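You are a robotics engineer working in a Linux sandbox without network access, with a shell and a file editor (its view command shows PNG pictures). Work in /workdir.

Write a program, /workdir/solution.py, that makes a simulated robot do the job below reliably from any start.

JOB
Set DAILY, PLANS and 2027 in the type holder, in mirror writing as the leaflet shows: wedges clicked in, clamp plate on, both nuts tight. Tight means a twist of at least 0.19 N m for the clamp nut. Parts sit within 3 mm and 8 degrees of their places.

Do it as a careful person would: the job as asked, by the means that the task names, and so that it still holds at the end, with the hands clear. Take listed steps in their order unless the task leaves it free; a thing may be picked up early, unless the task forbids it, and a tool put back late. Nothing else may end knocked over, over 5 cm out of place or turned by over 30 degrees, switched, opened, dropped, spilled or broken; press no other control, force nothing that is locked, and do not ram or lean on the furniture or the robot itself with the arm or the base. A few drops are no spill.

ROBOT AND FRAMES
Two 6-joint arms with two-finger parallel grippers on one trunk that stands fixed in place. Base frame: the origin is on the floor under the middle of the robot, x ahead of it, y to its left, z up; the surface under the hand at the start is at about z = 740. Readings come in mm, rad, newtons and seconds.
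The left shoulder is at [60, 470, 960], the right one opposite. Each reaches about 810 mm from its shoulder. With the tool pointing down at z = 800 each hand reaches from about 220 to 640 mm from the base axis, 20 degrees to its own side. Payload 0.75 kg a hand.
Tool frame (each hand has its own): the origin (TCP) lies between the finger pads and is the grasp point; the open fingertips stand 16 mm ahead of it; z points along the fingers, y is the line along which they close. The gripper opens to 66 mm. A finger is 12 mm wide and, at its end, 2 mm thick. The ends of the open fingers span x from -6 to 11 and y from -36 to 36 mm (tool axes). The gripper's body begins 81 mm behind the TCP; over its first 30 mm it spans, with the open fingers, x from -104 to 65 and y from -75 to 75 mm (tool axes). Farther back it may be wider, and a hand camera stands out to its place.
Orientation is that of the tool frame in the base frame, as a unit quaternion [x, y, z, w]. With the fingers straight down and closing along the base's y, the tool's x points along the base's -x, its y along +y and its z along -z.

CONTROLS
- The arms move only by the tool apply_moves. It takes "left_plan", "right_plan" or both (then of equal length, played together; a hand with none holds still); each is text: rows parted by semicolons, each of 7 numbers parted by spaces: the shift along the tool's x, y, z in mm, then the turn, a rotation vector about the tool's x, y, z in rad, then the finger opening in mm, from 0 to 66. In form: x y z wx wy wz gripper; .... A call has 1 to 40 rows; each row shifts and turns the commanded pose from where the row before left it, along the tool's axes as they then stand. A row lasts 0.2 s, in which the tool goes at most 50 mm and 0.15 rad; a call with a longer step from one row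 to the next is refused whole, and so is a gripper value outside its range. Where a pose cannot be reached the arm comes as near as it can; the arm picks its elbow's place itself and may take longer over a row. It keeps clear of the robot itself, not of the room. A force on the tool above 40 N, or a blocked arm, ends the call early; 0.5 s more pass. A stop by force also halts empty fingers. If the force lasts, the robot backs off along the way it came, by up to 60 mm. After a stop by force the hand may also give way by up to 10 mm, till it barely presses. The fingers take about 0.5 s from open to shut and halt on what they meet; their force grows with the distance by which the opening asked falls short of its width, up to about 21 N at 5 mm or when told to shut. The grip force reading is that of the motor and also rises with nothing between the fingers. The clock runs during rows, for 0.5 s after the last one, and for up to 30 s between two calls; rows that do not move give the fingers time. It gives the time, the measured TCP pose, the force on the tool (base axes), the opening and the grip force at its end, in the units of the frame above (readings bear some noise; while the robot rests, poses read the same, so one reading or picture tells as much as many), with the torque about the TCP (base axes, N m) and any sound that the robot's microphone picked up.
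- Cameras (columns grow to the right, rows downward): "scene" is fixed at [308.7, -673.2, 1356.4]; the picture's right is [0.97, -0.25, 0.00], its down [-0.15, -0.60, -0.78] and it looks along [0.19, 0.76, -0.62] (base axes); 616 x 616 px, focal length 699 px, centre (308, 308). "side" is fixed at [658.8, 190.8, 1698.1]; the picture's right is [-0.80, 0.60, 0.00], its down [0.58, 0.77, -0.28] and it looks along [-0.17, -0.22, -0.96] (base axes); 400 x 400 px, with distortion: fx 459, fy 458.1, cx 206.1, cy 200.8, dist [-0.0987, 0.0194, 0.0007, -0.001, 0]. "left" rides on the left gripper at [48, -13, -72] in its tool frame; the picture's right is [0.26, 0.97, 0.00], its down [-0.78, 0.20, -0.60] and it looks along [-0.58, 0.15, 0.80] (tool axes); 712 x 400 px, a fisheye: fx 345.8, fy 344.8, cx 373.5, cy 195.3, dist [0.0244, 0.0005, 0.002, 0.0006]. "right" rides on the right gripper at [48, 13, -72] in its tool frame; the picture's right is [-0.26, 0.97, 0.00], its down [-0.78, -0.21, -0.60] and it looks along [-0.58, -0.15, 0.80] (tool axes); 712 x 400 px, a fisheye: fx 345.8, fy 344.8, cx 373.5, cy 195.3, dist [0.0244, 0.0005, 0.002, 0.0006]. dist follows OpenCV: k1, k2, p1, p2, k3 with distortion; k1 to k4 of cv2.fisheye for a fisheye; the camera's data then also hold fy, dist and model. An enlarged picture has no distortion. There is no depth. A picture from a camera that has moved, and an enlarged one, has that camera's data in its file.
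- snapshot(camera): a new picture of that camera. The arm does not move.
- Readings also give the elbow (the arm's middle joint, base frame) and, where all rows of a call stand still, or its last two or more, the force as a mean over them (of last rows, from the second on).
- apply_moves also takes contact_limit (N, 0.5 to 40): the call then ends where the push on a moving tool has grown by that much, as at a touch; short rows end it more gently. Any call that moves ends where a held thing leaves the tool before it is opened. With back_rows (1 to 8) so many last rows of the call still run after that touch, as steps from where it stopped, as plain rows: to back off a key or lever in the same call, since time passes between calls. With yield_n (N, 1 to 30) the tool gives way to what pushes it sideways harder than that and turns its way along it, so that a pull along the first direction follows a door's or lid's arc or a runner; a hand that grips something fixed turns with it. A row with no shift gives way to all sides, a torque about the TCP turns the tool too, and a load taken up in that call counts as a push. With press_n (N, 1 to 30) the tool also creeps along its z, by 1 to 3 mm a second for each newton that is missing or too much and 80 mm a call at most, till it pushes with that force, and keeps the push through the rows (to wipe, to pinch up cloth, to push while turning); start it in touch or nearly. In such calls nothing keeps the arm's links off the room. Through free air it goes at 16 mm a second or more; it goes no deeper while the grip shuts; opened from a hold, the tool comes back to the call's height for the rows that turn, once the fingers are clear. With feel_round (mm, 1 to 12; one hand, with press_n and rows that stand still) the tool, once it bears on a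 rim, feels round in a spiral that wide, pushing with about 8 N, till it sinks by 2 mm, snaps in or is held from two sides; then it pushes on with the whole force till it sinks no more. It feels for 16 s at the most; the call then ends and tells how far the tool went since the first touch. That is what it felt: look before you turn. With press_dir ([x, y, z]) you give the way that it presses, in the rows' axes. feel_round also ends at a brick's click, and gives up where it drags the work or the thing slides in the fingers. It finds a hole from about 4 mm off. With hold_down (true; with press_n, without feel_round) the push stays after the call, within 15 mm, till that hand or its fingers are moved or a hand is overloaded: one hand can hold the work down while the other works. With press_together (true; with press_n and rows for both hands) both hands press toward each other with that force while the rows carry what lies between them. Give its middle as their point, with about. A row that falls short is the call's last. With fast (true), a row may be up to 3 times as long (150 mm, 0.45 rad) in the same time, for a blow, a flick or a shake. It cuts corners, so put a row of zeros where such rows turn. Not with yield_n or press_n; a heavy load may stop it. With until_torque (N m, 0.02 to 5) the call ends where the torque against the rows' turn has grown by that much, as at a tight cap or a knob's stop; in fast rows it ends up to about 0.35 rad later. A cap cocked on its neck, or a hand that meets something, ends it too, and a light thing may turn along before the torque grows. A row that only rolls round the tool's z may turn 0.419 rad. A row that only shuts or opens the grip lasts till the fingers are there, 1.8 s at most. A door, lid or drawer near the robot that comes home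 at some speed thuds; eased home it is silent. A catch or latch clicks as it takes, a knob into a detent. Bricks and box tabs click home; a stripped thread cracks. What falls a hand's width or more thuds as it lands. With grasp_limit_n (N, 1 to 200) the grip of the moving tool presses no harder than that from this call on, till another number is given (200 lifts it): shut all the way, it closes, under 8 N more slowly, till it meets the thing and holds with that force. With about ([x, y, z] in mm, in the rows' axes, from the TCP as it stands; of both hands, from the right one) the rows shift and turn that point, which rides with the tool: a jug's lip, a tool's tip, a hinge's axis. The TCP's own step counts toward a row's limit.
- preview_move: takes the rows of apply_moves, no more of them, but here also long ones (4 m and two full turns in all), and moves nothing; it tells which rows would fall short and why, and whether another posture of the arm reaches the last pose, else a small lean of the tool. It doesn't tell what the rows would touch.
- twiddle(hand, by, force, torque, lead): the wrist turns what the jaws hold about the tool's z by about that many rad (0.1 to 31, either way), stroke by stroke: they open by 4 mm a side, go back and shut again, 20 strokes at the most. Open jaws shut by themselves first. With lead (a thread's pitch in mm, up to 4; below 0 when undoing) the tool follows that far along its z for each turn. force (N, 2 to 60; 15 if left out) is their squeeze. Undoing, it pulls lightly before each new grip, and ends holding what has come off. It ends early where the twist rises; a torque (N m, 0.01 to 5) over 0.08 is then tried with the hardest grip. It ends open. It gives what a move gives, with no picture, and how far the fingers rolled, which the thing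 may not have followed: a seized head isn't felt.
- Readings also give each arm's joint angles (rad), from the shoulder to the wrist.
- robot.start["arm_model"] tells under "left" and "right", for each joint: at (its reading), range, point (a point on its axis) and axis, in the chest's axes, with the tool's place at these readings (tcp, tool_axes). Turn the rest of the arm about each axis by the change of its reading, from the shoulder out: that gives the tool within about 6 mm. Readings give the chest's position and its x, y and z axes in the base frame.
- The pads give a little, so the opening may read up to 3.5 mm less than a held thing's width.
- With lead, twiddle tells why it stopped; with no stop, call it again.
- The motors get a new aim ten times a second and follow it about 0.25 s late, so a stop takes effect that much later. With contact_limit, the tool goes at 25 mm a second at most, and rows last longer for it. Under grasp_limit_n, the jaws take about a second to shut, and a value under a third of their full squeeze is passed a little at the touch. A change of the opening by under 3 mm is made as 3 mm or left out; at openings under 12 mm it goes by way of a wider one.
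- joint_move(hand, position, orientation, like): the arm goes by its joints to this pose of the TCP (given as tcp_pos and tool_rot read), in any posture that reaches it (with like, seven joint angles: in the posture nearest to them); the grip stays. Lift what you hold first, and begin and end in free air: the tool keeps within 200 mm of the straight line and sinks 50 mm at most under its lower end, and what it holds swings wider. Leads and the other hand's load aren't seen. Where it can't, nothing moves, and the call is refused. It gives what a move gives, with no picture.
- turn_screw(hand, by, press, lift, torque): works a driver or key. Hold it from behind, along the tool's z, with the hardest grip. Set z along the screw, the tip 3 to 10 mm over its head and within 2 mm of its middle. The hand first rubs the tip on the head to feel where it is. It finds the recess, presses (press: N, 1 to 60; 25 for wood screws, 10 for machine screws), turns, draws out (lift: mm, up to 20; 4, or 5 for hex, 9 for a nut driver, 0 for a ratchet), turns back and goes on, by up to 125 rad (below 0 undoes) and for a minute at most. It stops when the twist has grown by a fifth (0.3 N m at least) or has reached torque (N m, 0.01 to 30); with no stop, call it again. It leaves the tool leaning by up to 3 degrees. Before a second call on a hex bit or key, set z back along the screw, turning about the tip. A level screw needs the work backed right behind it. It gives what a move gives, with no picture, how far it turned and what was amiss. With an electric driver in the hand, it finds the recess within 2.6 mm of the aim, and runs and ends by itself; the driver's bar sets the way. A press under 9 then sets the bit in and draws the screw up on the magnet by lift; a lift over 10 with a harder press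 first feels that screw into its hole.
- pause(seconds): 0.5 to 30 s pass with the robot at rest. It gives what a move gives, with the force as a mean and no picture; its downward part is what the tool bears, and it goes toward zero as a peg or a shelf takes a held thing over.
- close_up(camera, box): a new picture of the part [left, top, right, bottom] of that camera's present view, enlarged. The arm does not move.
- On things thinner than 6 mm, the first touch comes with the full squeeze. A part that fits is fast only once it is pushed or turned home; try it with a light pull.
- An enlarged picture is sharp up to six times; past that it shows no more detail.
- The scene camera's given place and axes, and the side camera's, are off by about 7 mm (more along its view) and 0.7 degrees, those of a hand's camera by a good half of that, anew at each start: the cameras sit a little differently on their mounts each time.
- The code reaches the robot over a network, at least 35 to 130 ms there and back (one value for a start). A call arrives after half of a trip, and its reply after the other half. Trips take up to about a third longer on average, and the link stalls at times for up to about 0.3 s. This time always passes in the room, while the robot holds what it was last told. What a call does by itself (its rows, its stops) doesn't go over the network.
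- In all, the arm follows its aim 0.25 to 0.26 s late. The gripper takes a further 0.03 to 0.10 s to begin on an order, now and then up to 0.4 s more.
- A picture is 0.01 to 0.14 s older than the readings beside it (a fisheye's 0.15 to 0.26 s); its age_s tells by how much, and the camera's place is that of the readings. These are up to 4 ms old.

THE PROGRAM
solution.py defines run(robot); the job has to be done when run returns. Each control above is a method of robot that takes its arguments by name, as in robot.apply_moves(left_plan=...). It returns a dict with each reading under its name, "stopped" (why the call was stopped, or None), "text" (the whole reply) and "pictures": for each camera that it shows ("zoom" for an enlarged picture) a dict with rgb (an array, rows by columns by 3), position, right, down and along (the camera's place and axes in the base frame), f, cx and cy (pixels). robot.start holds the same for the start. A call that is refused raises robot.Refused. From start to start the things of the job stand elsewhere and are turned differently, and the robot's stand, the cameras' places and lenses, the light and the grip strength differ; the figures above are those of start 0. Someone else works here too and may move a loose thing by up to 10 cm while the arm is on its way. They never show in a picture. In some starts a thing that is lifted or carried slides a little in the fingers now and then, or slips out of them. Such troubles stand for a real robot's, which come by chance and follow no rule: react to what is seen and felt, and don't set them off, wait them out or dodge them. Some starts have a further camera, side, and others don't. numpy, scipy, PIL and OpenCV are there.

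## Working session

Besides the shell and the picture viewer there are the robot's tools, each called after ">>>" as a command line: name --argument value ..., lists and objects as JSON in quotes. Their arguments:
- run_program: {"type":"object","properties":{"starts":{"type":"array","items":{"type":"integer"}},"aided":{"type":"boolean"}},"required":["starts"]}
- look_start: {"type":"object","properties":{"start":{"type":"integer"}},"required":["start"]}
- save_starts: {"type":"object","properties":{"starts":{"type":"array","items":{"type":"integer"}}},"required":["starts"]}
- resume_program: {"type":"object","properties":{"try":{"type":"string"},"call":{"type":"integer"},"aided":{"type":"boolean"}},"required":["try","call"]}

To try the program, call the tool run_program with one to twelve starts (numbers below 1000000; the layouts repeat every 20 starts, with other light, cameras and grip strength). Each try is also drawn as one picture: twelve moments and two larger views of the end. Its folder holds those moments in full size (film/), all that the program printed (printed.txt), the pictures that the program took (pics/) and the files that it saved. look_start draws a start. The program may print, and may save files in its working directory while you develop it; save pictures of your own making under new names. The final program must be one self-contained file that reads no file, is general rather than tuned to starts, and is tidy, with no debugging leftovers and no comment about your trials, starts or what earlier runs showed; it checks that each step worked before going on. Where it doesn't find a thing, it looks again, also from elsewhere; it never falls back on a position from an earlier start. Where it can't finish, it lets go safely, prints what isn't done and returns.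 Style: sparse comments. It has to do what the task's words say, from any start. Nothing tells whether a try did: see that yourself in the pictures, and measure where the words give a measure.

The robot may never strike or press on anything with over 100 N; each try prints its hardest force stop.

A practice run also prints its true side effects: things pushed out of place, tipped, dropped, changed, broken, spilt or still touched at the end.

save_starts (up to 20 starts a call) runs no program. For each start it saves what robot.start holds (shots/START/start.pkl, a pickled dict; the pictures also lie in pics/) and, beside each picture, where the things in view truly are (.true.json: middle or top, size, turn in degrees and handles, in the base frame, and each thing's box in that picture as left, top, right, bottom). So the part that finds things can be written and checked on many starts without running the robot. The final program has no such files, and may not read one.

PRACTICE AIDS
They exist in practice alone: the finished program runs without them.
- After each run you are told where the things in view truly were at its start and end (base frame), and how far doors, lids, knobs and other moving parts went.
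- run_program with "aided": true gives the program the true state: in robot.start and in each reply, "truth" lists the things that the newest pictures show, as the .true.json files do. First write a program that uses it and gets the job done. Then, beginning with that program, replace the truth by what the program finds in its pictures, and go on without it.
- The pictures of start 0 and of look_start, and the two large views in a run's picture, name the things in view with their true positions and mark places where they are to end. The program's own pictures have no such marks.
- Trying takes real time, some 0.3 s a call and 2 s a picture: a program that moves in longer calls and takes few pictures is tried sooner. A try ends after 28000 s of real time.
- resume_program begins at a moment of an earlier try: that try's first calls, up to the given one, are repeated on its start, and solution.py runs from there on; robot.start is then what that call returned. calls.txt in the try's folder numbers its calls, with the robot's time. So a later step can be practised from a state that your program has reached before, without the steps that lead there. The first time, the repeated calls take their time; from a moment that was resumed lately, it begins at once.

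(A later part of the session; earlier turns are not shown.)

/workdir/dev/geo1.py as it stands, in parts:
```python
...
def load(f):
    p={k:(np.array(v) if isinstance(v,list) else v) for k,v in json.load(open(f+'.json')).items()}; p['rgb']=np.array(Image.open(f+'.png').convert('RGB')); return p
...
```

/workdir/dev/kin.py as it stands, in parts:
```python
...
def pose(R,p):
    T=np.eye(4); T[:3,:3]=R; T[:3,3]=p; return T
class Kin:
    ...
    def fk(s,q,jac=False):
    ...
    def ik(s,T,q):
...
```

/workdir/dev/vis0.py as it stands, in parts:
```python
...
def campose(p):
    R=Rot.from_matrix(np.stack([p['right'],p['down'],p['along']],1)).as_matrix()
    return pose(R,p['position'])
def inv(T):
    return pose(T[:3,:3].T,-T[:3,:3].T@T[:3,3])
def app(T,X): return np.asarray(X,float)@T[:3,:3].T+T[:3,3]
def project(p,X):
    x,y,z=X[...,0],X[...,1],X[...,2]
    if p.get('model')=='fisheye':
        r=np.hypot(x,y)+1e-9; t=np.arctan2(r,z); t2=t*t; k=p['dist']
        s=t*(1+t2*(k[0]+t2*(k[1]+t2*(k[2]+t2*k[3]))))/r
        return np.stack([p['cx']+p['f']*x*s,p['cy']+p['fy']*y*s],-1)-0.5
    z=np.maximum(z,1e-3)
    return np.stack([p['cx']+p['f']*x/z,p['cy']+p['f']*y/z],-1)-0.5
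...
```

View /tmp/a.png

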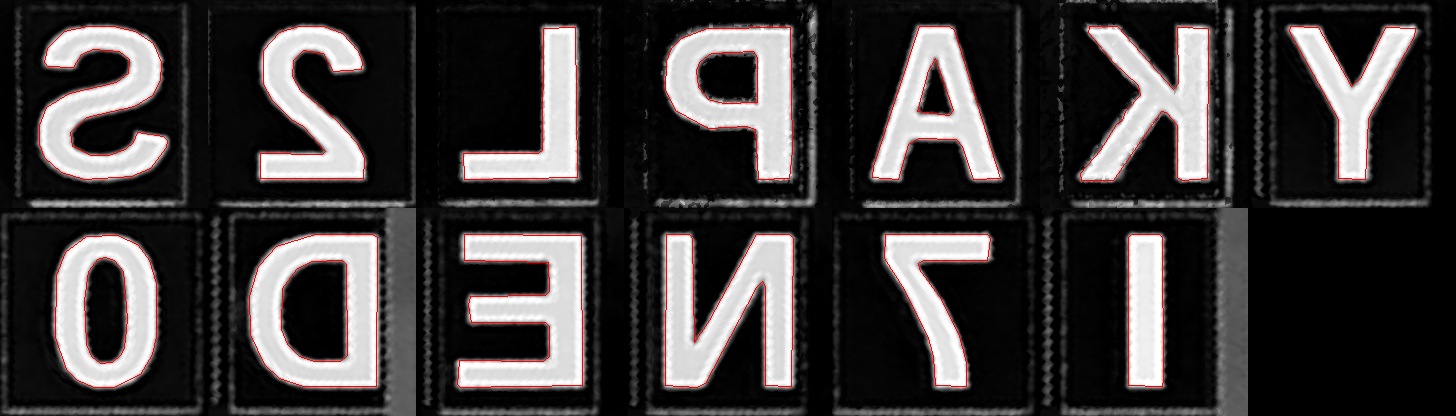

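```bash
cd /workdir
cat > dev/an5.py <<'EOF'
import sys,pickle; sys.path.insert(0,'dev')
from vis0 import *
np.set_printoptions(precision=2,suppress=True,linewidth=200)
for f in('runs/005_start0','runs/006_start1','runs/007_start1'):
  D=pickle.load(open(f+'/log.pkl','rb')); K={s:Kin(D['start'],s) for s in('left','right')}
  for side in('right','left'):
    A=[];B=[]
    for e in D['log']:
        s=e['side']; r=e['r']
        if s!=side: continue
        q=np.array(r[s+'_joint angles'])[[0,1,3,4,5,6]]; qc=K[s].ik(e['cmd'],q); T,J=K[s].fk(q,True); J[:3]/=1000
        A.append(qc-q); B.append(J.T@np.r_[r[s+'_contact_force'],r[s+'_moment']])
    A=np.array(A);B=np.array(B)
    if len(A)<20: continue
    print(f,side,'slope',np.array([np.polyfit(A[:,i],B[:,i],1)[0] for i in range(6)]),'corr',np.array([np.corrcoef(A[:,i],B[:,i])[0,1] for i in range(6)]),'tau rng',np.percentile(B,5,0),np.percentile(B,95,0))
D=pickle.load(open('runs/006_start1/log.pkl','rb'))['log']; ims=[]
for e in D:
    if e['tag']=='finger' and e['side']=='left' and e['g'] in(66,22):
        p=e['pics']['left']; r=e['r']; Tt=pose(Rot.from_quat(r['left_tool_rot']).as_matrix(),r['left_tcp_pos']); M=inv(Tt)@campose(p); M[:3,3]+=[-3,2.7,3.5]
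        im=(255*(p['rgb']/255.)**.55).astype(np.uint8)
        for sg in(-1,1):
            P=np.array([(24,25,-45),(6,1,16),(6,0,16),(-6,0,16),(-30,0,-50)],float); P[:,1]=sg*(P[:,1]+e['g']/2)
            X=np.vstack([np.linspace(a,b,12) for a,b in zip(P[:-1],P[1:])])
            for u in project(p,app(inv(M),X)): cv2.circle(im,tuple(int(a) for a in u),1,(0,255,0),-1)
        ims.append(im)
cv2.imwrite('/tmp/a.png',np.hstack(ims)[...,::-1])
EOF
python3 dev/an5.py
```

```text
runs/005_start0 right slope [ -9.17 -22.68 -78.39   9.42  58.62  -1.55] corr [-0.05 -0.3  -0.58  0.21  0.31 -0.26] tau rng [-0.87 -1.36 -2.51 -0.31 -2.24 -0.04] [1.43 1.84 2.95 0.29 2.26 0.07]
runs/005_start0 left slope [  -2.92  -29.92 -118.29   -0.54   42.02   -1.19] corr [-0.02 -0.36 -0.6  -0.02  0.14 -0.23] tau rng [-1.1  -1.73 -2.56 -0.33 -2.29 -0.05] [1.29 1.61 2.8  0.26 2.16 0.05]
runs/006_start1 right slope [-17.32 -21.47 -90.63 -14.91  -3.79  -4.97] corr [-0.09 -0.3  -0.48 -0.34 -0.01 -0.46] tau rng [-1.46 -1.49 -3.06 -0.28 -3.36 -0.1 ] [1.27 2.15 3.07 0.33 2.9  0.1 ]
runs/007_start1 right slope [ -30.23  -48.61 -126.12   -5.99 -116.13   -2.83] corr [-0.1  -0.48 -0.5  -0.09 -0.47 -0.2 ] tau rng [-0.69 -1.12 -1.5  -0.35 -1.   -0.09] [1.07 1.53 2.82 0.24 2.05 0.05]
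```

View /tmp/a.png

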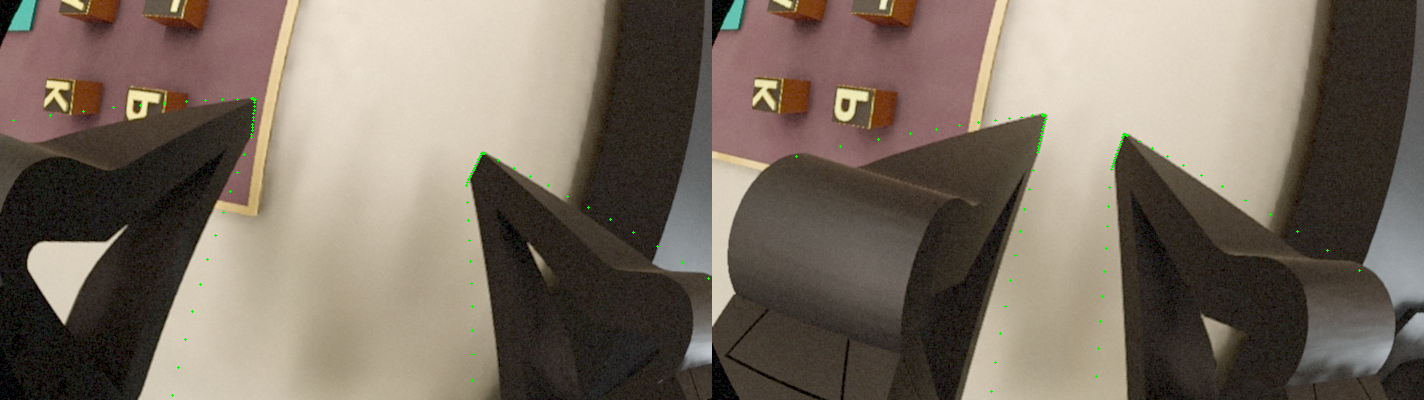

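```bash
cd /workdir
mkdir -p src; python3 - <<'EOF'
import pickle,textwrap
P=pickle.load(open('dev/glyph.pkl','rb'))
L=[]
for k in 'DAILYPNS207EK':
    cs=sorted(P[k],key=lambda c:-(c.max(0)-c.min(0)).prod())
    s=' / '.join(' '.join('%d %d'%(a-1 if False else a,b) for a,b in c) for c in cs)
    w=textwrap.wrap(s,100,drop_whitespace=False)
    L.append("    '%s': "%k+"\n         ".join("'%s'"%x for x in w)+',')
open('dev/glyph.txt','w').write('\n'.join(L))
head='''"""Sets DAILY / PLANS / 2027 in the type holder, wedges the rows, fits the clamp plate and tightens its nuts.

Everything is measured in the holder's frame (mm): origin on the mat under its middle, x toward the far
row, y toward the closed end of the channels, z up. The hand cameras tell each arm where it truly is.
"""
import cv2
import numpy as np
from scipy import ndimage as ndi
from scipy.spatial.transform import Rotation

ROWS = ((45.0, 'DAILY'), (0.0, 'PLANS'), (-45.0, '2027'))
FLOOR, STOP, RAIL, BED, STUD_TOP = 12.0, 18.0, 20.0, 28.0, 41.0
CHANNEL, Y_END, Y_STOP = 13.2, 80.4, -43.6
STUDS = ((-44.0, -70.7), (44.0, -70.7))
TIP = 16.0

# Outlines of the mirrored type faces, in tenths of a millimetre.
GLYPHS = {
'''
tail='''
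}


class Failed(Exception):
    pass


def rotm(v):
    return Rotation.from_rotvec(np.asarray(v, float)).as_matrix()


def rotv(R):
    return Rotation.from_matrix(R).as_rotvec()


def pose(R, p):
    T = np.eye(4)
    T[:3, :3], T[:3, 3] = R, p
    return T


def shift(x=0.0, y=0.0, z=0.0):
    return pose(np.eye(3), [x, y, z])


def flat(x, y, z=0.0, yaw=0.0):
    return pose(rotm([0, 0, yaw]), [x, y, z])


def twist(d):
    return pose(rotm(d[3:]), d[:3])


def untwist(T):
    return np.r_[T[:3, 3], rotv(T[:3, :3])]


def inv(T):
    return pose(T[:3, :3].T, -T[:3, :3].T @ T[:3, 3])


def apply(T, X):
    return np.asarray(X, float) @ T[:3, :3].T + T[:3, 3]


def yaw_of(T):
    return np.arctan2(T[1, 0] - T[0, 1], T[0, 0] + T[1, 1])


def wrap(angle, period=2 * np.pi):
    return (angle + period / 2) % period - period / 2


def spread(*sigmas):
    return np.diag(np.square(np.array(sigmas, float)))


def leaning(heading, lean):
    """Tool axes for fingers that lean from straight down toward a heading (degrees), camera on the upper side."""
    down = np.diag([1.0, -1.0, -1.0])
    return rotm([0, 0, np.radians(heading)]) @ rotm([0, -np.radians(lean), 0]) @ down


def tips_at(point, R):
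    return pose(R, np.asarray(point, float) - TIP * R[:, 2])
'''
open('src/a_geom.py','w').write(head+'\n'.join(L)+tail)
EOF
cat > src/b_vision.py <<'EOF'
class Edges:
    """Points along edges, each with its direction and the side on which the even face lies."""

    def __init__(self, segments, step):
        X, along, inward, hiding = [], [], [], []
        for a, b, *flag in segments:
            a, b = np.array(a, float), np.array(b, float)
            length = np.linalg.norm(b - a)
            n, d = max(1, int(round(length / step))), (b - a) / length
            X += [a + (b - a) * (k + 0.5) / n for k in range(n)]
            along += [d] * n
            inward += [[-d[1], d[0], 0]] * n
            hiding += [bool(flag)] * n
        self.X, self.along, self.inward, self.hiding = map(np.array, (X, along, inward, hiding))


def loop(points, z):
    points = [(x, y, z) for x, y in points]
    return list(zip(points, points[1:] + points[:1]))


def rectangle(x0, x1, y0, y1):
    return np.array([(x0, y0), (x1, y0), (x1, y1), (x0, y1)], float)


def circle(x, y, r, n=24):
    a = np.arange(n) * 2 * np.pi / n
    return np.c_[np.cos(a), np.sin(a)] * r / np.cos(np.pi / n) + [x, y]


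def holder_model(bevel=0.95, side=68.6, end=92.6, bed=-54.8):
    rails = [(-side, -45 - CHANNEL), (-45 + CHANNEL, -CHANNEL), (CHANNEL, 45 - CHANNEL), (45 + CHANNEL, side)]
    bars = [(a, b, Y_STOP, Y_END, RAIL) for a, b in rails]
    bars += [(-side, side, Y_END, end, RAIL), (-side - 0.5, side + 0.5, -end - 0.5, bed, BED)]
    segments = []
    for x0, x1, y0, y1, z in bars:
        segments += loop(rectangle(x0 + bevel, x1 - bevel, y0 + bevel, y1 - bevel), z)
    segments += loop(rectangle(-side + 0.5, side - 0.5, bed, Y_STOP - bevel), STOP)
    for x, _ in ROWS:
        outline = rectangle(x - CHANNEL, x + CHANNEL, Y_STOP, Y_END)
        segments += loop(outline, FLOOR)
        for k, (a, b) in enumerate(loop(outline, 0)):
            z = (RAIL if k else STOP) - bevel
            segments.append(((*a[:2], z), (*b[:2], z), 'hiding'))
    bars.append((-side, side, bed, Y_STOP, STOP))
    return Edges(segments, 2.5), np.array([[(x0, y0, 0), (x1, y1, z)] for x0, x1, y0, y1, z in bars], float)


HOLDER, HOLDER_BARS = holder_model()


def tone(rgb, name):
    r, g, b = np.moveaxis(rgb.astype(np.float32), -1, 0)
    return {'light': lambda: 0.3 * r + 0.5 * g + 0.2 * b, 'grey': lambda: np.minimum(np.minimum(r, g), b),
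            'red': lambda: np.maximum(r - 1.6 * g + 0.4 * b, 0), 'green': lambda: np.maximum(g - r + 15, 0)}[name]()


class Kind:
    """A sort of part: its box, and the bright outline on top by which it is found."""

    def __init__(self, name, size, top, shade, outlines, period=2 * np.pi):
        self.name, self.size, self.top, self.shade, self.period = name, np.array(size, float), top, shade, period
        self.outlines = []
        for k, points in enumerate(outlines):
            anticlockwise = cv2.contourArea(points.astype(np.float32), True) > 0
            self.outlines.append(points if anticlockwise == (k == 0) else points[::-1])
        self.edges = Edges([s for o in self.outlines for s in loop(o, top)], 1.0 if size[1] < 50 else 2.0)
        self.reach = np.abs(self.outlines[0]).max(0) + 2.5
        step = 0.7 if size[1] < 50 else 2.0
        self.grid = np.mgrid[-self.reach[0]:self.reach[0]:step, -self.reach[1]:self.reach[1]:step].reshape(2, -1).T
        canvas = np.zeros((1400, 1400), np.float32)
        cv2.fillPoly(canvas, [np.round(o[:, ::-1] * 10 + 700).astype(np.int32) for o in self.outlines], 1.0)
        self.area, self.centroid = canvas.sum() / 100, (np.argwhere(canvas).mean(0) - 700) / 10
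        self.pattern = ndi.map_coordinates(cv2.GaussianBlur(canvas, (0, 0), 5), (self.grid * 10 + 700).T, order=1)

    def corners(self, pad=0.0):
        half = self.size[:2] / 2 + pad
        rim = rectangle(-half[0], half[0], -half[1], half[1])
        rim = np.vstack([np.linspace(a, b, 4, endpoint=False) for a, b in zip(rim, np.roll(rim, -1, 0))])
        return np.vstack([np.c_[rim, np.full(len(rim), z)] for z in (0, self.top)])


KINDS = {name: Kind(name, (25, 25 if name.isdigit() else 20, 29), 31.0, 'light',
                    [np.array(part.split(), float).reshape(-1, 2) / 10 for part in text.split('/')],
                    np.pi if name in 'INS0' else 2 * np.pi) for name, text in GLYPHS.items()}
KINDS['wedge'] = Kind('wedge', (25, 22, 16), 16.0, 'red', [rectangle(-12.5, 12.5, -11, 11)], np.pi)
KINDS['nut'] = Kind('nut', (24, 24, 10), 10.0, 'grey', [circle(0, 0, 12, 48), circle(0, 0, 3.1, 16)], 1e-6)
KINDS['plate'] = Kind('plate', (64, 124, 4), 4.0, 'green',
                      [rectangle(-31.9, 31.9, -61.9, 61.9), circle(14, 44, 3.7), circle(14, -44, 3.7)])
KNOB = np.array([2.0, 0.0])


def likeness(samples, pattern, seen=None):
    weight = np.ones(samples.shape) if seen is None else seen.astype(float)
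    total = weight.sum(-1, keepdims=True) + 1e-9
    a = (samples - (samples * weight).sum(-1, keepdims=True) / total) * weight
    b = (pattern - (pattern * weight).sum(-1, keepdims=True) / total) * weight
    return (a * b).sum(-1) / np.sqrt((a * a).sum(-1) * (b * b).sum(-1) + 1e-6)


class View:
    """A picture, its camera's pose in the holder's frame, and a mask of what is covered in it."""

    def __init__(self, picture, camera):
        self.picture, self.camera = picture, camera
        self.covered = np.zeros(picture['rgb'].shape[:2], np.uint8)
        self.tones = {}

    def tone(self, name):
        if name not in self.tones:
            self.tones[name] = tone(self.picture['rgb'], name)
        return self.tones[name]

    def pixels(self, X, T=np.eye(4)):
        p = self.picture
        x, y, z = np.moveaxis(apply(inv(self.camera) @ T, X), -1, 0)
        if p.get('model') == 'fisheye':
            r = np.hypot(x, y) + 1e-9
            t = np.arctan2(r, z)
            scale = t * np.polyval([*p['dist'][::-1], 1], t * t) / r
        else:
            scale = 1 / np.maximum(z, 1e-3)
        return np.stack([p['cx'] + p['f'] * x * scale, p['cy'] + p.get('fy', p['f']) * y * scale], -1) - 0.5

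    def sample(self, image, u, outside=None):
        if outside is None:
            return ndi.map_coordinates(image, [u[..., 1], u[..., 0]], order=1, mode='nearest')
        return ndi.map_coordinates(image, [u[..., 1], u[..., 0]], order=0, cval=outside)

    def seen(self, u):
        return self.sample(self.covered, u, 1) == 0

    def cover(self, X, T):
        u = np.clip(self.pixels(X, T), -4000, 4000).astype(np.int32)
        cv2.fillConvexPoly(self.covered, cv2.convexHull(u), 1)

    def cover_fingers(self, tool, opening):
        for sign in (-1, 1):
            corners = np.array([(24, 60, -52), (22, 25, -45), (7, 1, 17), (6, -0.5, 17), (-7, -0.5, 17),
                                (-32, 2, -50), (-20, 70, -50), (24, 60, -52)], float)
            corners[:, 1] = sign * (corners[:, 1] + opening / 2)
            X = np.vstack([np.linspace(a, b, 10) for a, b in zip(corners, corners[1:])])
            cv2.fillPoly(self.covered, [np.clip(self.pixels(X, tool), -4000, 4000).astype(np.int32)], 1)

    def plan(self, shade, z, centre, half, scale):
        """The picture as seen from above at a height; rows run along x and columns along y."""
        steps = np.arange(-half, half, 1 / scale)
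        X = np.stack([*np.meshgrid(centre[0] + steps, centre[1] + steps, indexing='ij'),
                      np.full((len(steps),) * 2, z)], -1)
        u = self.pixels(X)
        return self.sample(self.tone(shade), u), self.seen(u), X

    def profiles(self, edges, keep, T, shade, reach, falling):
        """For each edge point, how much each offset along its normal looks like the end of the even face."""
        X = edges.X[keep]
        u = self.pixels(X, T)
        t = self.pixels(X + 0.2 * edges.along[keep], T) - u
        t /= np.linalg.norm(t, axis=1, keepdims=True) + 1e-9
        n = np.c_[-t[:, 1], t[:, 0]]
        n *= np.sign(((u - self.pixels(X + 0.2 * edges.inward[keep], T)) * n).sum(1, keepdims=True))
        offsets = np.arange(-reach - 7, reach + 3.1, 0.5)
        line = u[:, None] + n[:, None] * offsets[:, None]
        values = sum(self.sample(self.tone(shade), line + k * t[:, None]) for k in (-1.5, 0, 1.5)) / 3
        slope = ndi.gaussian_filter1d(values, 1.2, axis=1, order=1) * 2
        inside = np.roll(values, 6, 1)
        strength = (-slope if falling else np.abs(slope)) / (inside + 25)
        before = np.roll(ndi.maximum_filter1d(np.abs(slope), 6, axis=1), 8, 1) / (inside + 25)
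        peak = (strength >= np.roll(strength, 1, 1)) & (strength > np.roll(strength, -1, 1))
        score = np.clip((strength - 1.2 * before - 0.008) / (0.08 if falling else 0.03), 0, 1) * peak
        seen = self.seen(line)
        score *= seen & (np.abs(offsets) <= reach) & (inside > 0.3 * np.percentile(values[seen], 90) if seen.any() else 0)
        a, c = np.roll(strength, 1, 1), np.roll(strength, -1, 1)
        exact = offsets + 0.25 * (a - c) / np.minimum(a - 2 * strength + c, -1e-9)
        return u, n, offsets, np.where(peak, exact, offsets), score

    def fit(self, edges, T, prior, shade, reach, bars=None):
        """Refines a pose on edges. Returns it, its covariance, and the number and share of points that agree."""
        information, d = np.linalg.inv(prior), np.zeros(6)
        steps = np.diag([0.01] * 3 + [1e-4] * 3)
        for k, radius in enumerate([reach] + [r for r in (10, 7, 5, 3.5, 2.5, 2.5) if r < reach]):
            now = T @ twist(d)
            keep = np.ones(len(edges.X), bool) if bars is None else in_sight(edges, (inv(now) @ self.camera)[:3, 3], bars)
            u, n, offsets, exact, score = self.profiles(edges, keep, now, shade, radius, bars is None)
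            expected, width = np.zeros(len(u)), radius / 2
            if k == 0 and reach > 6:
                expected, width = n @ best_shift(n, offsets, score, reach), 4.0
            best = (score * np.exp(-0.5 * ((offsets - expected[:, None]) / width) ** 2)).argmax(1)
            rows = np.arange(len(u))
            found, trust = u + n * exact[rows, best, None], score[rows, best]
            error = expected - exact[rows, best]
            for _ in range(3):
                def residual(e):
                    return ((self.pixels(edges.X[keep], T @ twist(e)) - found) * n).sum(1)
                r = residual(d)
                J = np.stack([(residual(d + s) - r) / s.sum() for s in steps], 1)
                w = trust / (1 + (error / (0.7 * width)) ** 2) ** 2 / max(3.0, width ** 2)
                total = (J.T * w) @ J + information
                d = d - np.linalg.solve(total, (J.T * w) @ r + information @ d)
                error = residual(d)
        agree = int(((np.abs(error) < 1.2) & (trust > 0.3)).sum())
        return T @ twist(d), np.linalg.inv(total), agree, agree / max(1, self.seen(u).sum())

    def likeness(self, kind, T):
        u = self.pixels(np.c_[kind.grid, np.full(len(kind.grid), kind.top)], T)
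        seen = self.seen(u)
        return likeness(self.sample(self.tone(kind.shade), u), kind.pattern, seen) if seen.mean() > 0.25 else 0.0

    def refine(self, kind, T, prior, reach=10):
        """The pose of a part near T, and how like the part the picture is there."""
        T = self.fit(kind.edges, T, prior, kind.shade, reach)[0]
        return T, self.likeness(kind, T)

    def detect(self, kinds, centre, half, base=0.0):
        """Upright parts of kinds that share a tone and a height, as (kind, pose, likeness)."""
        shade, scale = kinds[0].shade, 2.0
        image, seen, X = self.plan(shade, base + kinds[0].top, centre, half, scale)
        size = int(scale * (8 + min(kinds[0].size[:2]))) | 1
        local = cv2.dilate(image, np.ones((size, size), np.uint8))
        mask = (image > 0.6 * local) & (local > 45) & seen
        _, _, stats, centroids = cv2.connectedComponentsWithStats(mask.astype(np.uint8))
        found = []
        for area, (column, row) in zip(stats[1:, 4] / scale ** 2, centroids[1:]):
            middle, guesses = X[0, 0, :2] + np.array([row, column]) / scale, []
            for kind in (k for k in kinds if 0.55 < area / k.area < 1.6):
                yaws = np.arange(-kind.period / 2, kind.period / 2, 0.08)
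                turns = np.array([rotm([0, 0, a])[:2, :2] for a in yaws])
                points = np.einsum('aij,nj->ain', turns, kind.grid - kind.centroid) + (middle - X[0, 0, :2])[:, None]
                scores = likeness(ndi.map_coordinates(image, np.moveaxis(points, 1, 0) * scale, order=1), kind.pattern)
                for k in {scores.argmax(), (scores.argmax() + len(yaws) // 2) % len(yaws)}:
                    guesses.append((scores[k], kind, flat(*(middle - turns[k] @ kind.centroid), base, yaws[k])))
            guesses = sorted((g for g in guesses if g[0] > 0.55), key=lambda g: -g[0])[:3]
            fits = [(kind, *self.refine(kind, T, spread(2, 2, 4, 0.01, 0.01, 0.1), 6)) for _, kind, T in guesses]
            if fits and max(f[2] for f in fits) > 0.82:
                found.append(max(fits, key=lambda f: f[2]))
        return found


def in_sight(edges, eye, bars):
    ray = eye - edges.X
    behind = (ray * edges.inward).sum(1) < 0
    ray = np.where(np.abs(ray) < 1e-9, 1e-9, ray)[:, None]
    a, b = (bars[:, 0] + 0.05 - edges.X[:, None]) / ray, (bars[:, 1] - 0.05 - edges.X[:, None]) / ray
    blocked = (np.maximum(a, b).min(2) > np.maximum(np.minimum(a, b).max(2), 0)).any(1)
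    return np.where(edges.hiding, behind, ~blocked)


def best_shift(normals, offsets, score, reach):
    score = ndi.gaussian_filter1d(ndi.maximum_filter1d(score, 5, axis=1), 2.5, axis=1)
    shifts = np.mgrid[-reach:reach + 1, -reach:reach + 1].reshape(2, -1).T
    index = np.clip(np.round((shifts @ normals.T - offsets[0]) * 2).astype(int), 0, len(offsets) - 1)
    votes = score[np.arange(len(normals)), index].sum(1)
    return shifts[(votes * (1 - 0.15 * (shifts ** 2).sum(1) / reach ** 2)).argmax()]


def stated_pose(picture):
    R = Rotation.from_matrix(np.stack([picture[k] for k in ('right', 'down', 'along')], 1)).as_matrix()
    return pose(R, picture['position'])
EOF
cat > dev/an6.py <<'EOF'
import sys,pickle,time
exec(open('src/a_geom.py').read()); exec(open('src/b_vision.py').read())
np.set_printoptions(precision=1,suppress=True,linewidth=200,floatmode='fixed')
D=pickle.load(open('runs/005_start0/log.pkl','rb')); H=shift(485,0,749)
o=pickle.load(open('dev/an2.pkl','rb')); k=0; V=[]
for i,e in enumerate(D['log']):
    if 'pics' not in e: continue
    s=e['side']; p=e['pics'][s]; r=e['r']; C=stated_pose(p)
    Tt=pose(Rotation.from_quat(r[s+'_tool_rot']).as_matrix(),r[s+'_tcp_pos']); M=inv(Tt)@C
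    if i in(2,67): E=inv(o[1 if i==2 else 15][2])@o[1 if i==2 else 15][3]
    v=View(p,inv(H)@C@E); v.cover_fingers(v.camera@inv(M),40); v.covered=cv2.dilate(v.covered,np.ones((15,15),np.uint8)); t=time.time()
    if e['tag']=='pick':
        f=[x for ks in([KINDS[c] for c in GLYPHS],[KINDS['wedge']],[KINDS['nut']],[KINDS['plate']]) for x in v.detect(ks,v.camera[:2,3],110)]
        print(i,[(a.name,*np.round(T[:3,3]+[485,0,0],1).tolist(),round(np.degrees(yaw_of(T)).item(),1),round(float(sc),2)) for a,T,sc in f],'%.1fs'%(time.time()-t)); continue
    T,cov,n,sh=v.fit(HOLDER,np.eye(4),spread(5,5,5,.04,.04,.04),'light',16,HOLDER_BARS)
    v.camera=inv(T)@v.camera; Tr=H@v.camera@inv(M); V.append(v)
    print(i,s[0],'dp',Tr[:3,3]-Tt[:3,3],'dr',np.degrees(rotv(Tr[:3,:3]@Tt[:3,:3].T)),n,'%.2f %.2fs'%(sh,time.time()-t))
pickle.dump([(v.picture,v.camera,v.covered) for v in V],open('dev/an6.pkl','wb'))
EOF
python3 dev/an6.py
```

```text
2 r dp [-2.7 -9.3  0.7] dr [ 2.8  0.9 -0.5] 544 0.85 0.10s
3 r dp [-0.0 -4.4  2.7] dr [ 2.1  0.9 -0.5] 472 0.81 0.09s
10 r dp [ 0.0 -4.5  0.6] dr [ 2.2  1.3 -0.4] 437 0.77 0.09s
17 r dp [ 1.4 -3.9  1.1] dr [ 2.1  1.4 -0.6] 376 0.76 0.09s
24 r dp [ 0.7 -4.5  0.9] dr [ 2.1  1.2 -0.5] 442 0.76 0.09s
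31 r dp [ 1.0 -3.5  0.9] dr [ 2.1  1.2 -0.6] 406 0.83 0.09s
38 r dp [ 0.3 -3.7  0.9] dr [ 2.1  1.1 -0.5] 431 0.84 0.08s
45 r dp [ 0.6 -4.2  0.8] dr [ 2.1  1.3 -0.5] 451 0.77 0.09s
47 r dp [ 2.9 -3.0  2.1] dr [ 0.9  2.9 -0.2] 389 0.61 0.08s
49 r dp [ 2.1 -5.0  1.1] dr [ 2.8  1.9 -0.4] 440 0.86 0.09s
51 r dp [ 0.1 -3.4  3.0] dr [ 1.5  1.4 -0.1] 516 0.78 0.09s
53 r dp [-0.5 -4.4  1.0] dr [ 2.6  0.9 -0.7] 434 0.82 0.09s
55 r dp [ 1.9 -5.8  1.2] dr [ 2.4  2.1 -0.2] 604 0.79 0.08s
57 r dp [ 0.8 -1.3  1.4] dr [ 1.1  1.9 -0.3] 443 0.85 0.08s
59 [('Y', 439.3, -209.4, 2.5, 0.3, 0.98), ('L', 439.5, -152.6, 4.3, -0.8, 0.98)] 0.2s
61 [('L', 439.9, -153.5, 0.9, -1.1, 0.97), ('7', 504.4, -267.8, 2.6, -0.2, 0.99), ('N', 504.8, -211.1, 3.7, 0.3, 0.99), ('E', 504.9, -154.8, 3.1, -0.9, 0.97), ('wedge', 573.8, -154.4, 0.4, -0.5, 0.97)] 0.3s
63 [('D', 438.6, -328.8, 2.4, 0.3, 0.98), ('0', 438.4, -272.0, 1.7, -1.6, 0.98), ('7', 501.6, -272.2, 1.1, -0.4, 0.97)] 0.2s
65 [('wedge', 574.8, -267.8, 1.7, -0.6, 0.97), ('wedge', 575.7, -210.9, 2.2, -0.8, 0.99), ('wedge', 576.2, -154.1, 1.5, -0.9, 0.99), ('nut', 634.7, -174.4, 1.2, 0.0, 0.99)] 0.2s
67 l dp [ 3.8 -2.3  4.3] dr [-0.4 -1.6 -1.7] 649 0.82 0.08s
68 l dp [ 6.0 -4.2  4.7] dr [-0.7 -1.5 -1.7] 560 0.75 0.09s
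75 l dp [ 6.0 -4.4  2.9] dr [-0.9 -1.5 -1.6] 548 0.75 0.08s
82 l dp [ 6.6 -3.6  2.6] dr [-1.2 -1.5 -1.5] 469 0.74 0.09s
89 l dp [ 6.3 -3.8  2.3] dr [-1.3 -1.4 -1.5] 466 0.73 0.09s
96 l dp [ 5.9 -3.2  1.2] dr [-1.0 -1.3 -1.5] 521 0.78 0.09s
103 l dp [ 6.9 -5.6  4.1] dr [ 0.3 -1.2 -1.7] 531 0.79 0.09s
110 l dp [ 6.7 -5.4  3.7] dr [ 0.2 -1.3 -1.7] 511 0.74 0.09s
112 l dp [ 5.5 -5.6  1.1] dr [ 0.9 -1.1 -1.8] 261 0.56 0.09s
114 l dp [ 6.5 -4.6  3.4] dr [-0.7 -1.8 -1.3] 455 0.79 0.09s
116 l dp [ 5.5 -3.2  6.2] dr [-1.0 -2.3 -1.5] 577 0.76 0.09s
118 l dp [ 5.4 -1.5  3.0] dr [-2.1 -2.2 -1.3] 433 0.77 0.09s
120 l dp [ 5.0 -6.1  3.3] dr [-0.2 -2.1 -1.6] 609 0.81 0.09s
122 l dp [ 4.3 -2.4  4.7] dr [-1.6 -2.8 -1.6] 466 0.81 0.08s
124 [('S', 438.1, 149.5, 4.5, -0.2, 0.98), ('2', 437.7, 207.8, 2.4, -0.0, 0.96)] 0.2s
126 [('S', 437.7, 149.4, 1.8, -0.6, 0.99), ('A', 502.9, 149.9, 3.3, 0.2, 0.98), ('2', 502.9, 207.5, 3.4, -0.2, 0.99), ('A', 502.9, 265.1, 2.6, 1.0, 0.94)] 0.3s
128 [('L', 437.0, 263.4, 1.7, -1.2, 0.97), ('P', 438.0, 322.5, 5.2, -0.6, 0.98), ('A', 503.2, 264.0, 3.1, -0.1, 0.99)] 0.2s
130 [('A', 503.2, 149.0, 1.8, 0.4, 0.98)] 0.2s
```

```bash
cd /workdir; ls -la . src dev runs
```

```text
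.:
total 44
drwxr-xr-x  8 agent agent 4096 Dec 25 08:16 .
drwxr-xr-x 22 root  root  4096 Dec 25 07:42 ..
drwxr-xr-x  2 agent agent 4096 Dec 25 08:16 dev
drwxr-xr-x  2 agent agent 4096 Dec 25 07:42 pics
drwxr-xr-x 10 agent agent 4096 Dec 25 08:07 runs
drwxr-xr-x 22 agent agent 4096 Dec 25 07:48 shots
-rw-r--r--  1 agent agent 4769 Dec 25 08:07 solution.py
drwxr-xr-x  2 agent agent 4096 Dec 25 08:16 src
drwxr-xr-x  3 agent agent 4096 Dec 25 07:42 start0

dev:
total 67384
drwxr-xr-x 2 agent agent     4096 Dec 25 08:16 .
drwxr-xr-x 8 agent agent     4096 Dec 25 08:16 ..
-rw-r--r-- 1 agent agent      630 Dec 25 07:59 an1.py
-rw-r--r-- 1 agent agent    15936 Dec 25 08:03 an2.pkl
-rw-r--r-- 1 agent agent     1381 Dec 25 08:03 an2.py
-rw-r--r-- 1 agent agent      964 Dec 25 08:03 an3.py
-rw-r--r-- 1 agent agent      464 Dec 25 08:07 an4.py
-rw-r--r-- 1 agent agent     1622 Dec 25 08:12 an5.py
-rw-r--r-- 1 agent agent 31916564 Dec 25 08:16 an6.pkl
-rw-r--r-- 1 agent agent     1420 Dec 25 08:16 an6.py
-rw-r--r-- 1 agent agent     1231 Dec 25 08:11 fing.py
-rw-r--r-- 1 agent agent 10935986 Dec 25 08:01 geo1.pkl
-rw-r--r-- 1 agent agent     2587 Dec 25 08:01 geo1.py
-rw-r--r-- 1 agent agent 26032806 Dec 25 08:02 geo2.pkl
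-rw-r--r-- 1 agent agent     3809 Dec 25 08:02 geo2.py
-rw-r--r-- 1 agent agent     4811 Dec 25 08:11 glyph.pkl
-rw-r--r-- 1 agent agent     2040 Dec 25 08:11 glyph.py
-rw-r--r-- 1 agent agent     2026 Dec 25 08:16 glyph.txt
-rw-r--r-- 1 agent agent     1681 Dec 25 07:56 kin.py
-rw-r--r-- 1 agent agent     1438 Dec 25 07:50 lib0.py
-rw-r--r-- 1 agent agent     1577 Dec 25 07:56 lib1.py
-rw-r--r-- 1 agent agent      896 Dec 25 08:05 lib2.py
-rw-r--r-- 1 agent agent      436 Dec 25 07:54 mont.py
-rw-r--r-- 1 agent agent     1093 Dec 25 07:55 rect.py
-rw-r--r-- 1 agent agent     4807 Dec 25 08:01 vis0.py

runs:
total 40
drwxr-xr-x 10 agent agent 4096 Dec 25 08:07 .
drwxr-xr-x  8 agent agent 4096 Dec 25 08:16 ..
drwxr-xr-x  4 agent agent 4096 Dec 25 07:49 002_start13
drwxr-xr-x  4 agent agent 4096 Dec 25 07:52 003_start0
drwxr-xr-x  4 agent agent 4096 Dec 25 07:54 004_start0
drwxr-xr-x  4 agent agent 4096 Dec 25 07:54 004_start15
drwxr-xr-x  4 agent agent 4096 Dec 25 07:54 004_start7
drwxr-xr-x  4 agent agent 4096 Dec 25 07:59 005_start0
drwxr-xr-x  4 agent agent 4096 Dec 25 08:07 006_start1
drwxr-xr-x  4 agent agent 4096 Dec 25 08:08 007_start1

src:
total 28
drwxr-xr-x 2 agent agent  4096 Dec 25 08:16 .
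drwxr-xr-x 8 agent agent  4096 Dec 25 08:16 ..
-rw-r--r-- 1 agent agent  4023 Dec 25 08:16 a_geom.py
-rw-r--r-- 1 agent agent 14019 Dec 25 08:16 b_vision.py
```

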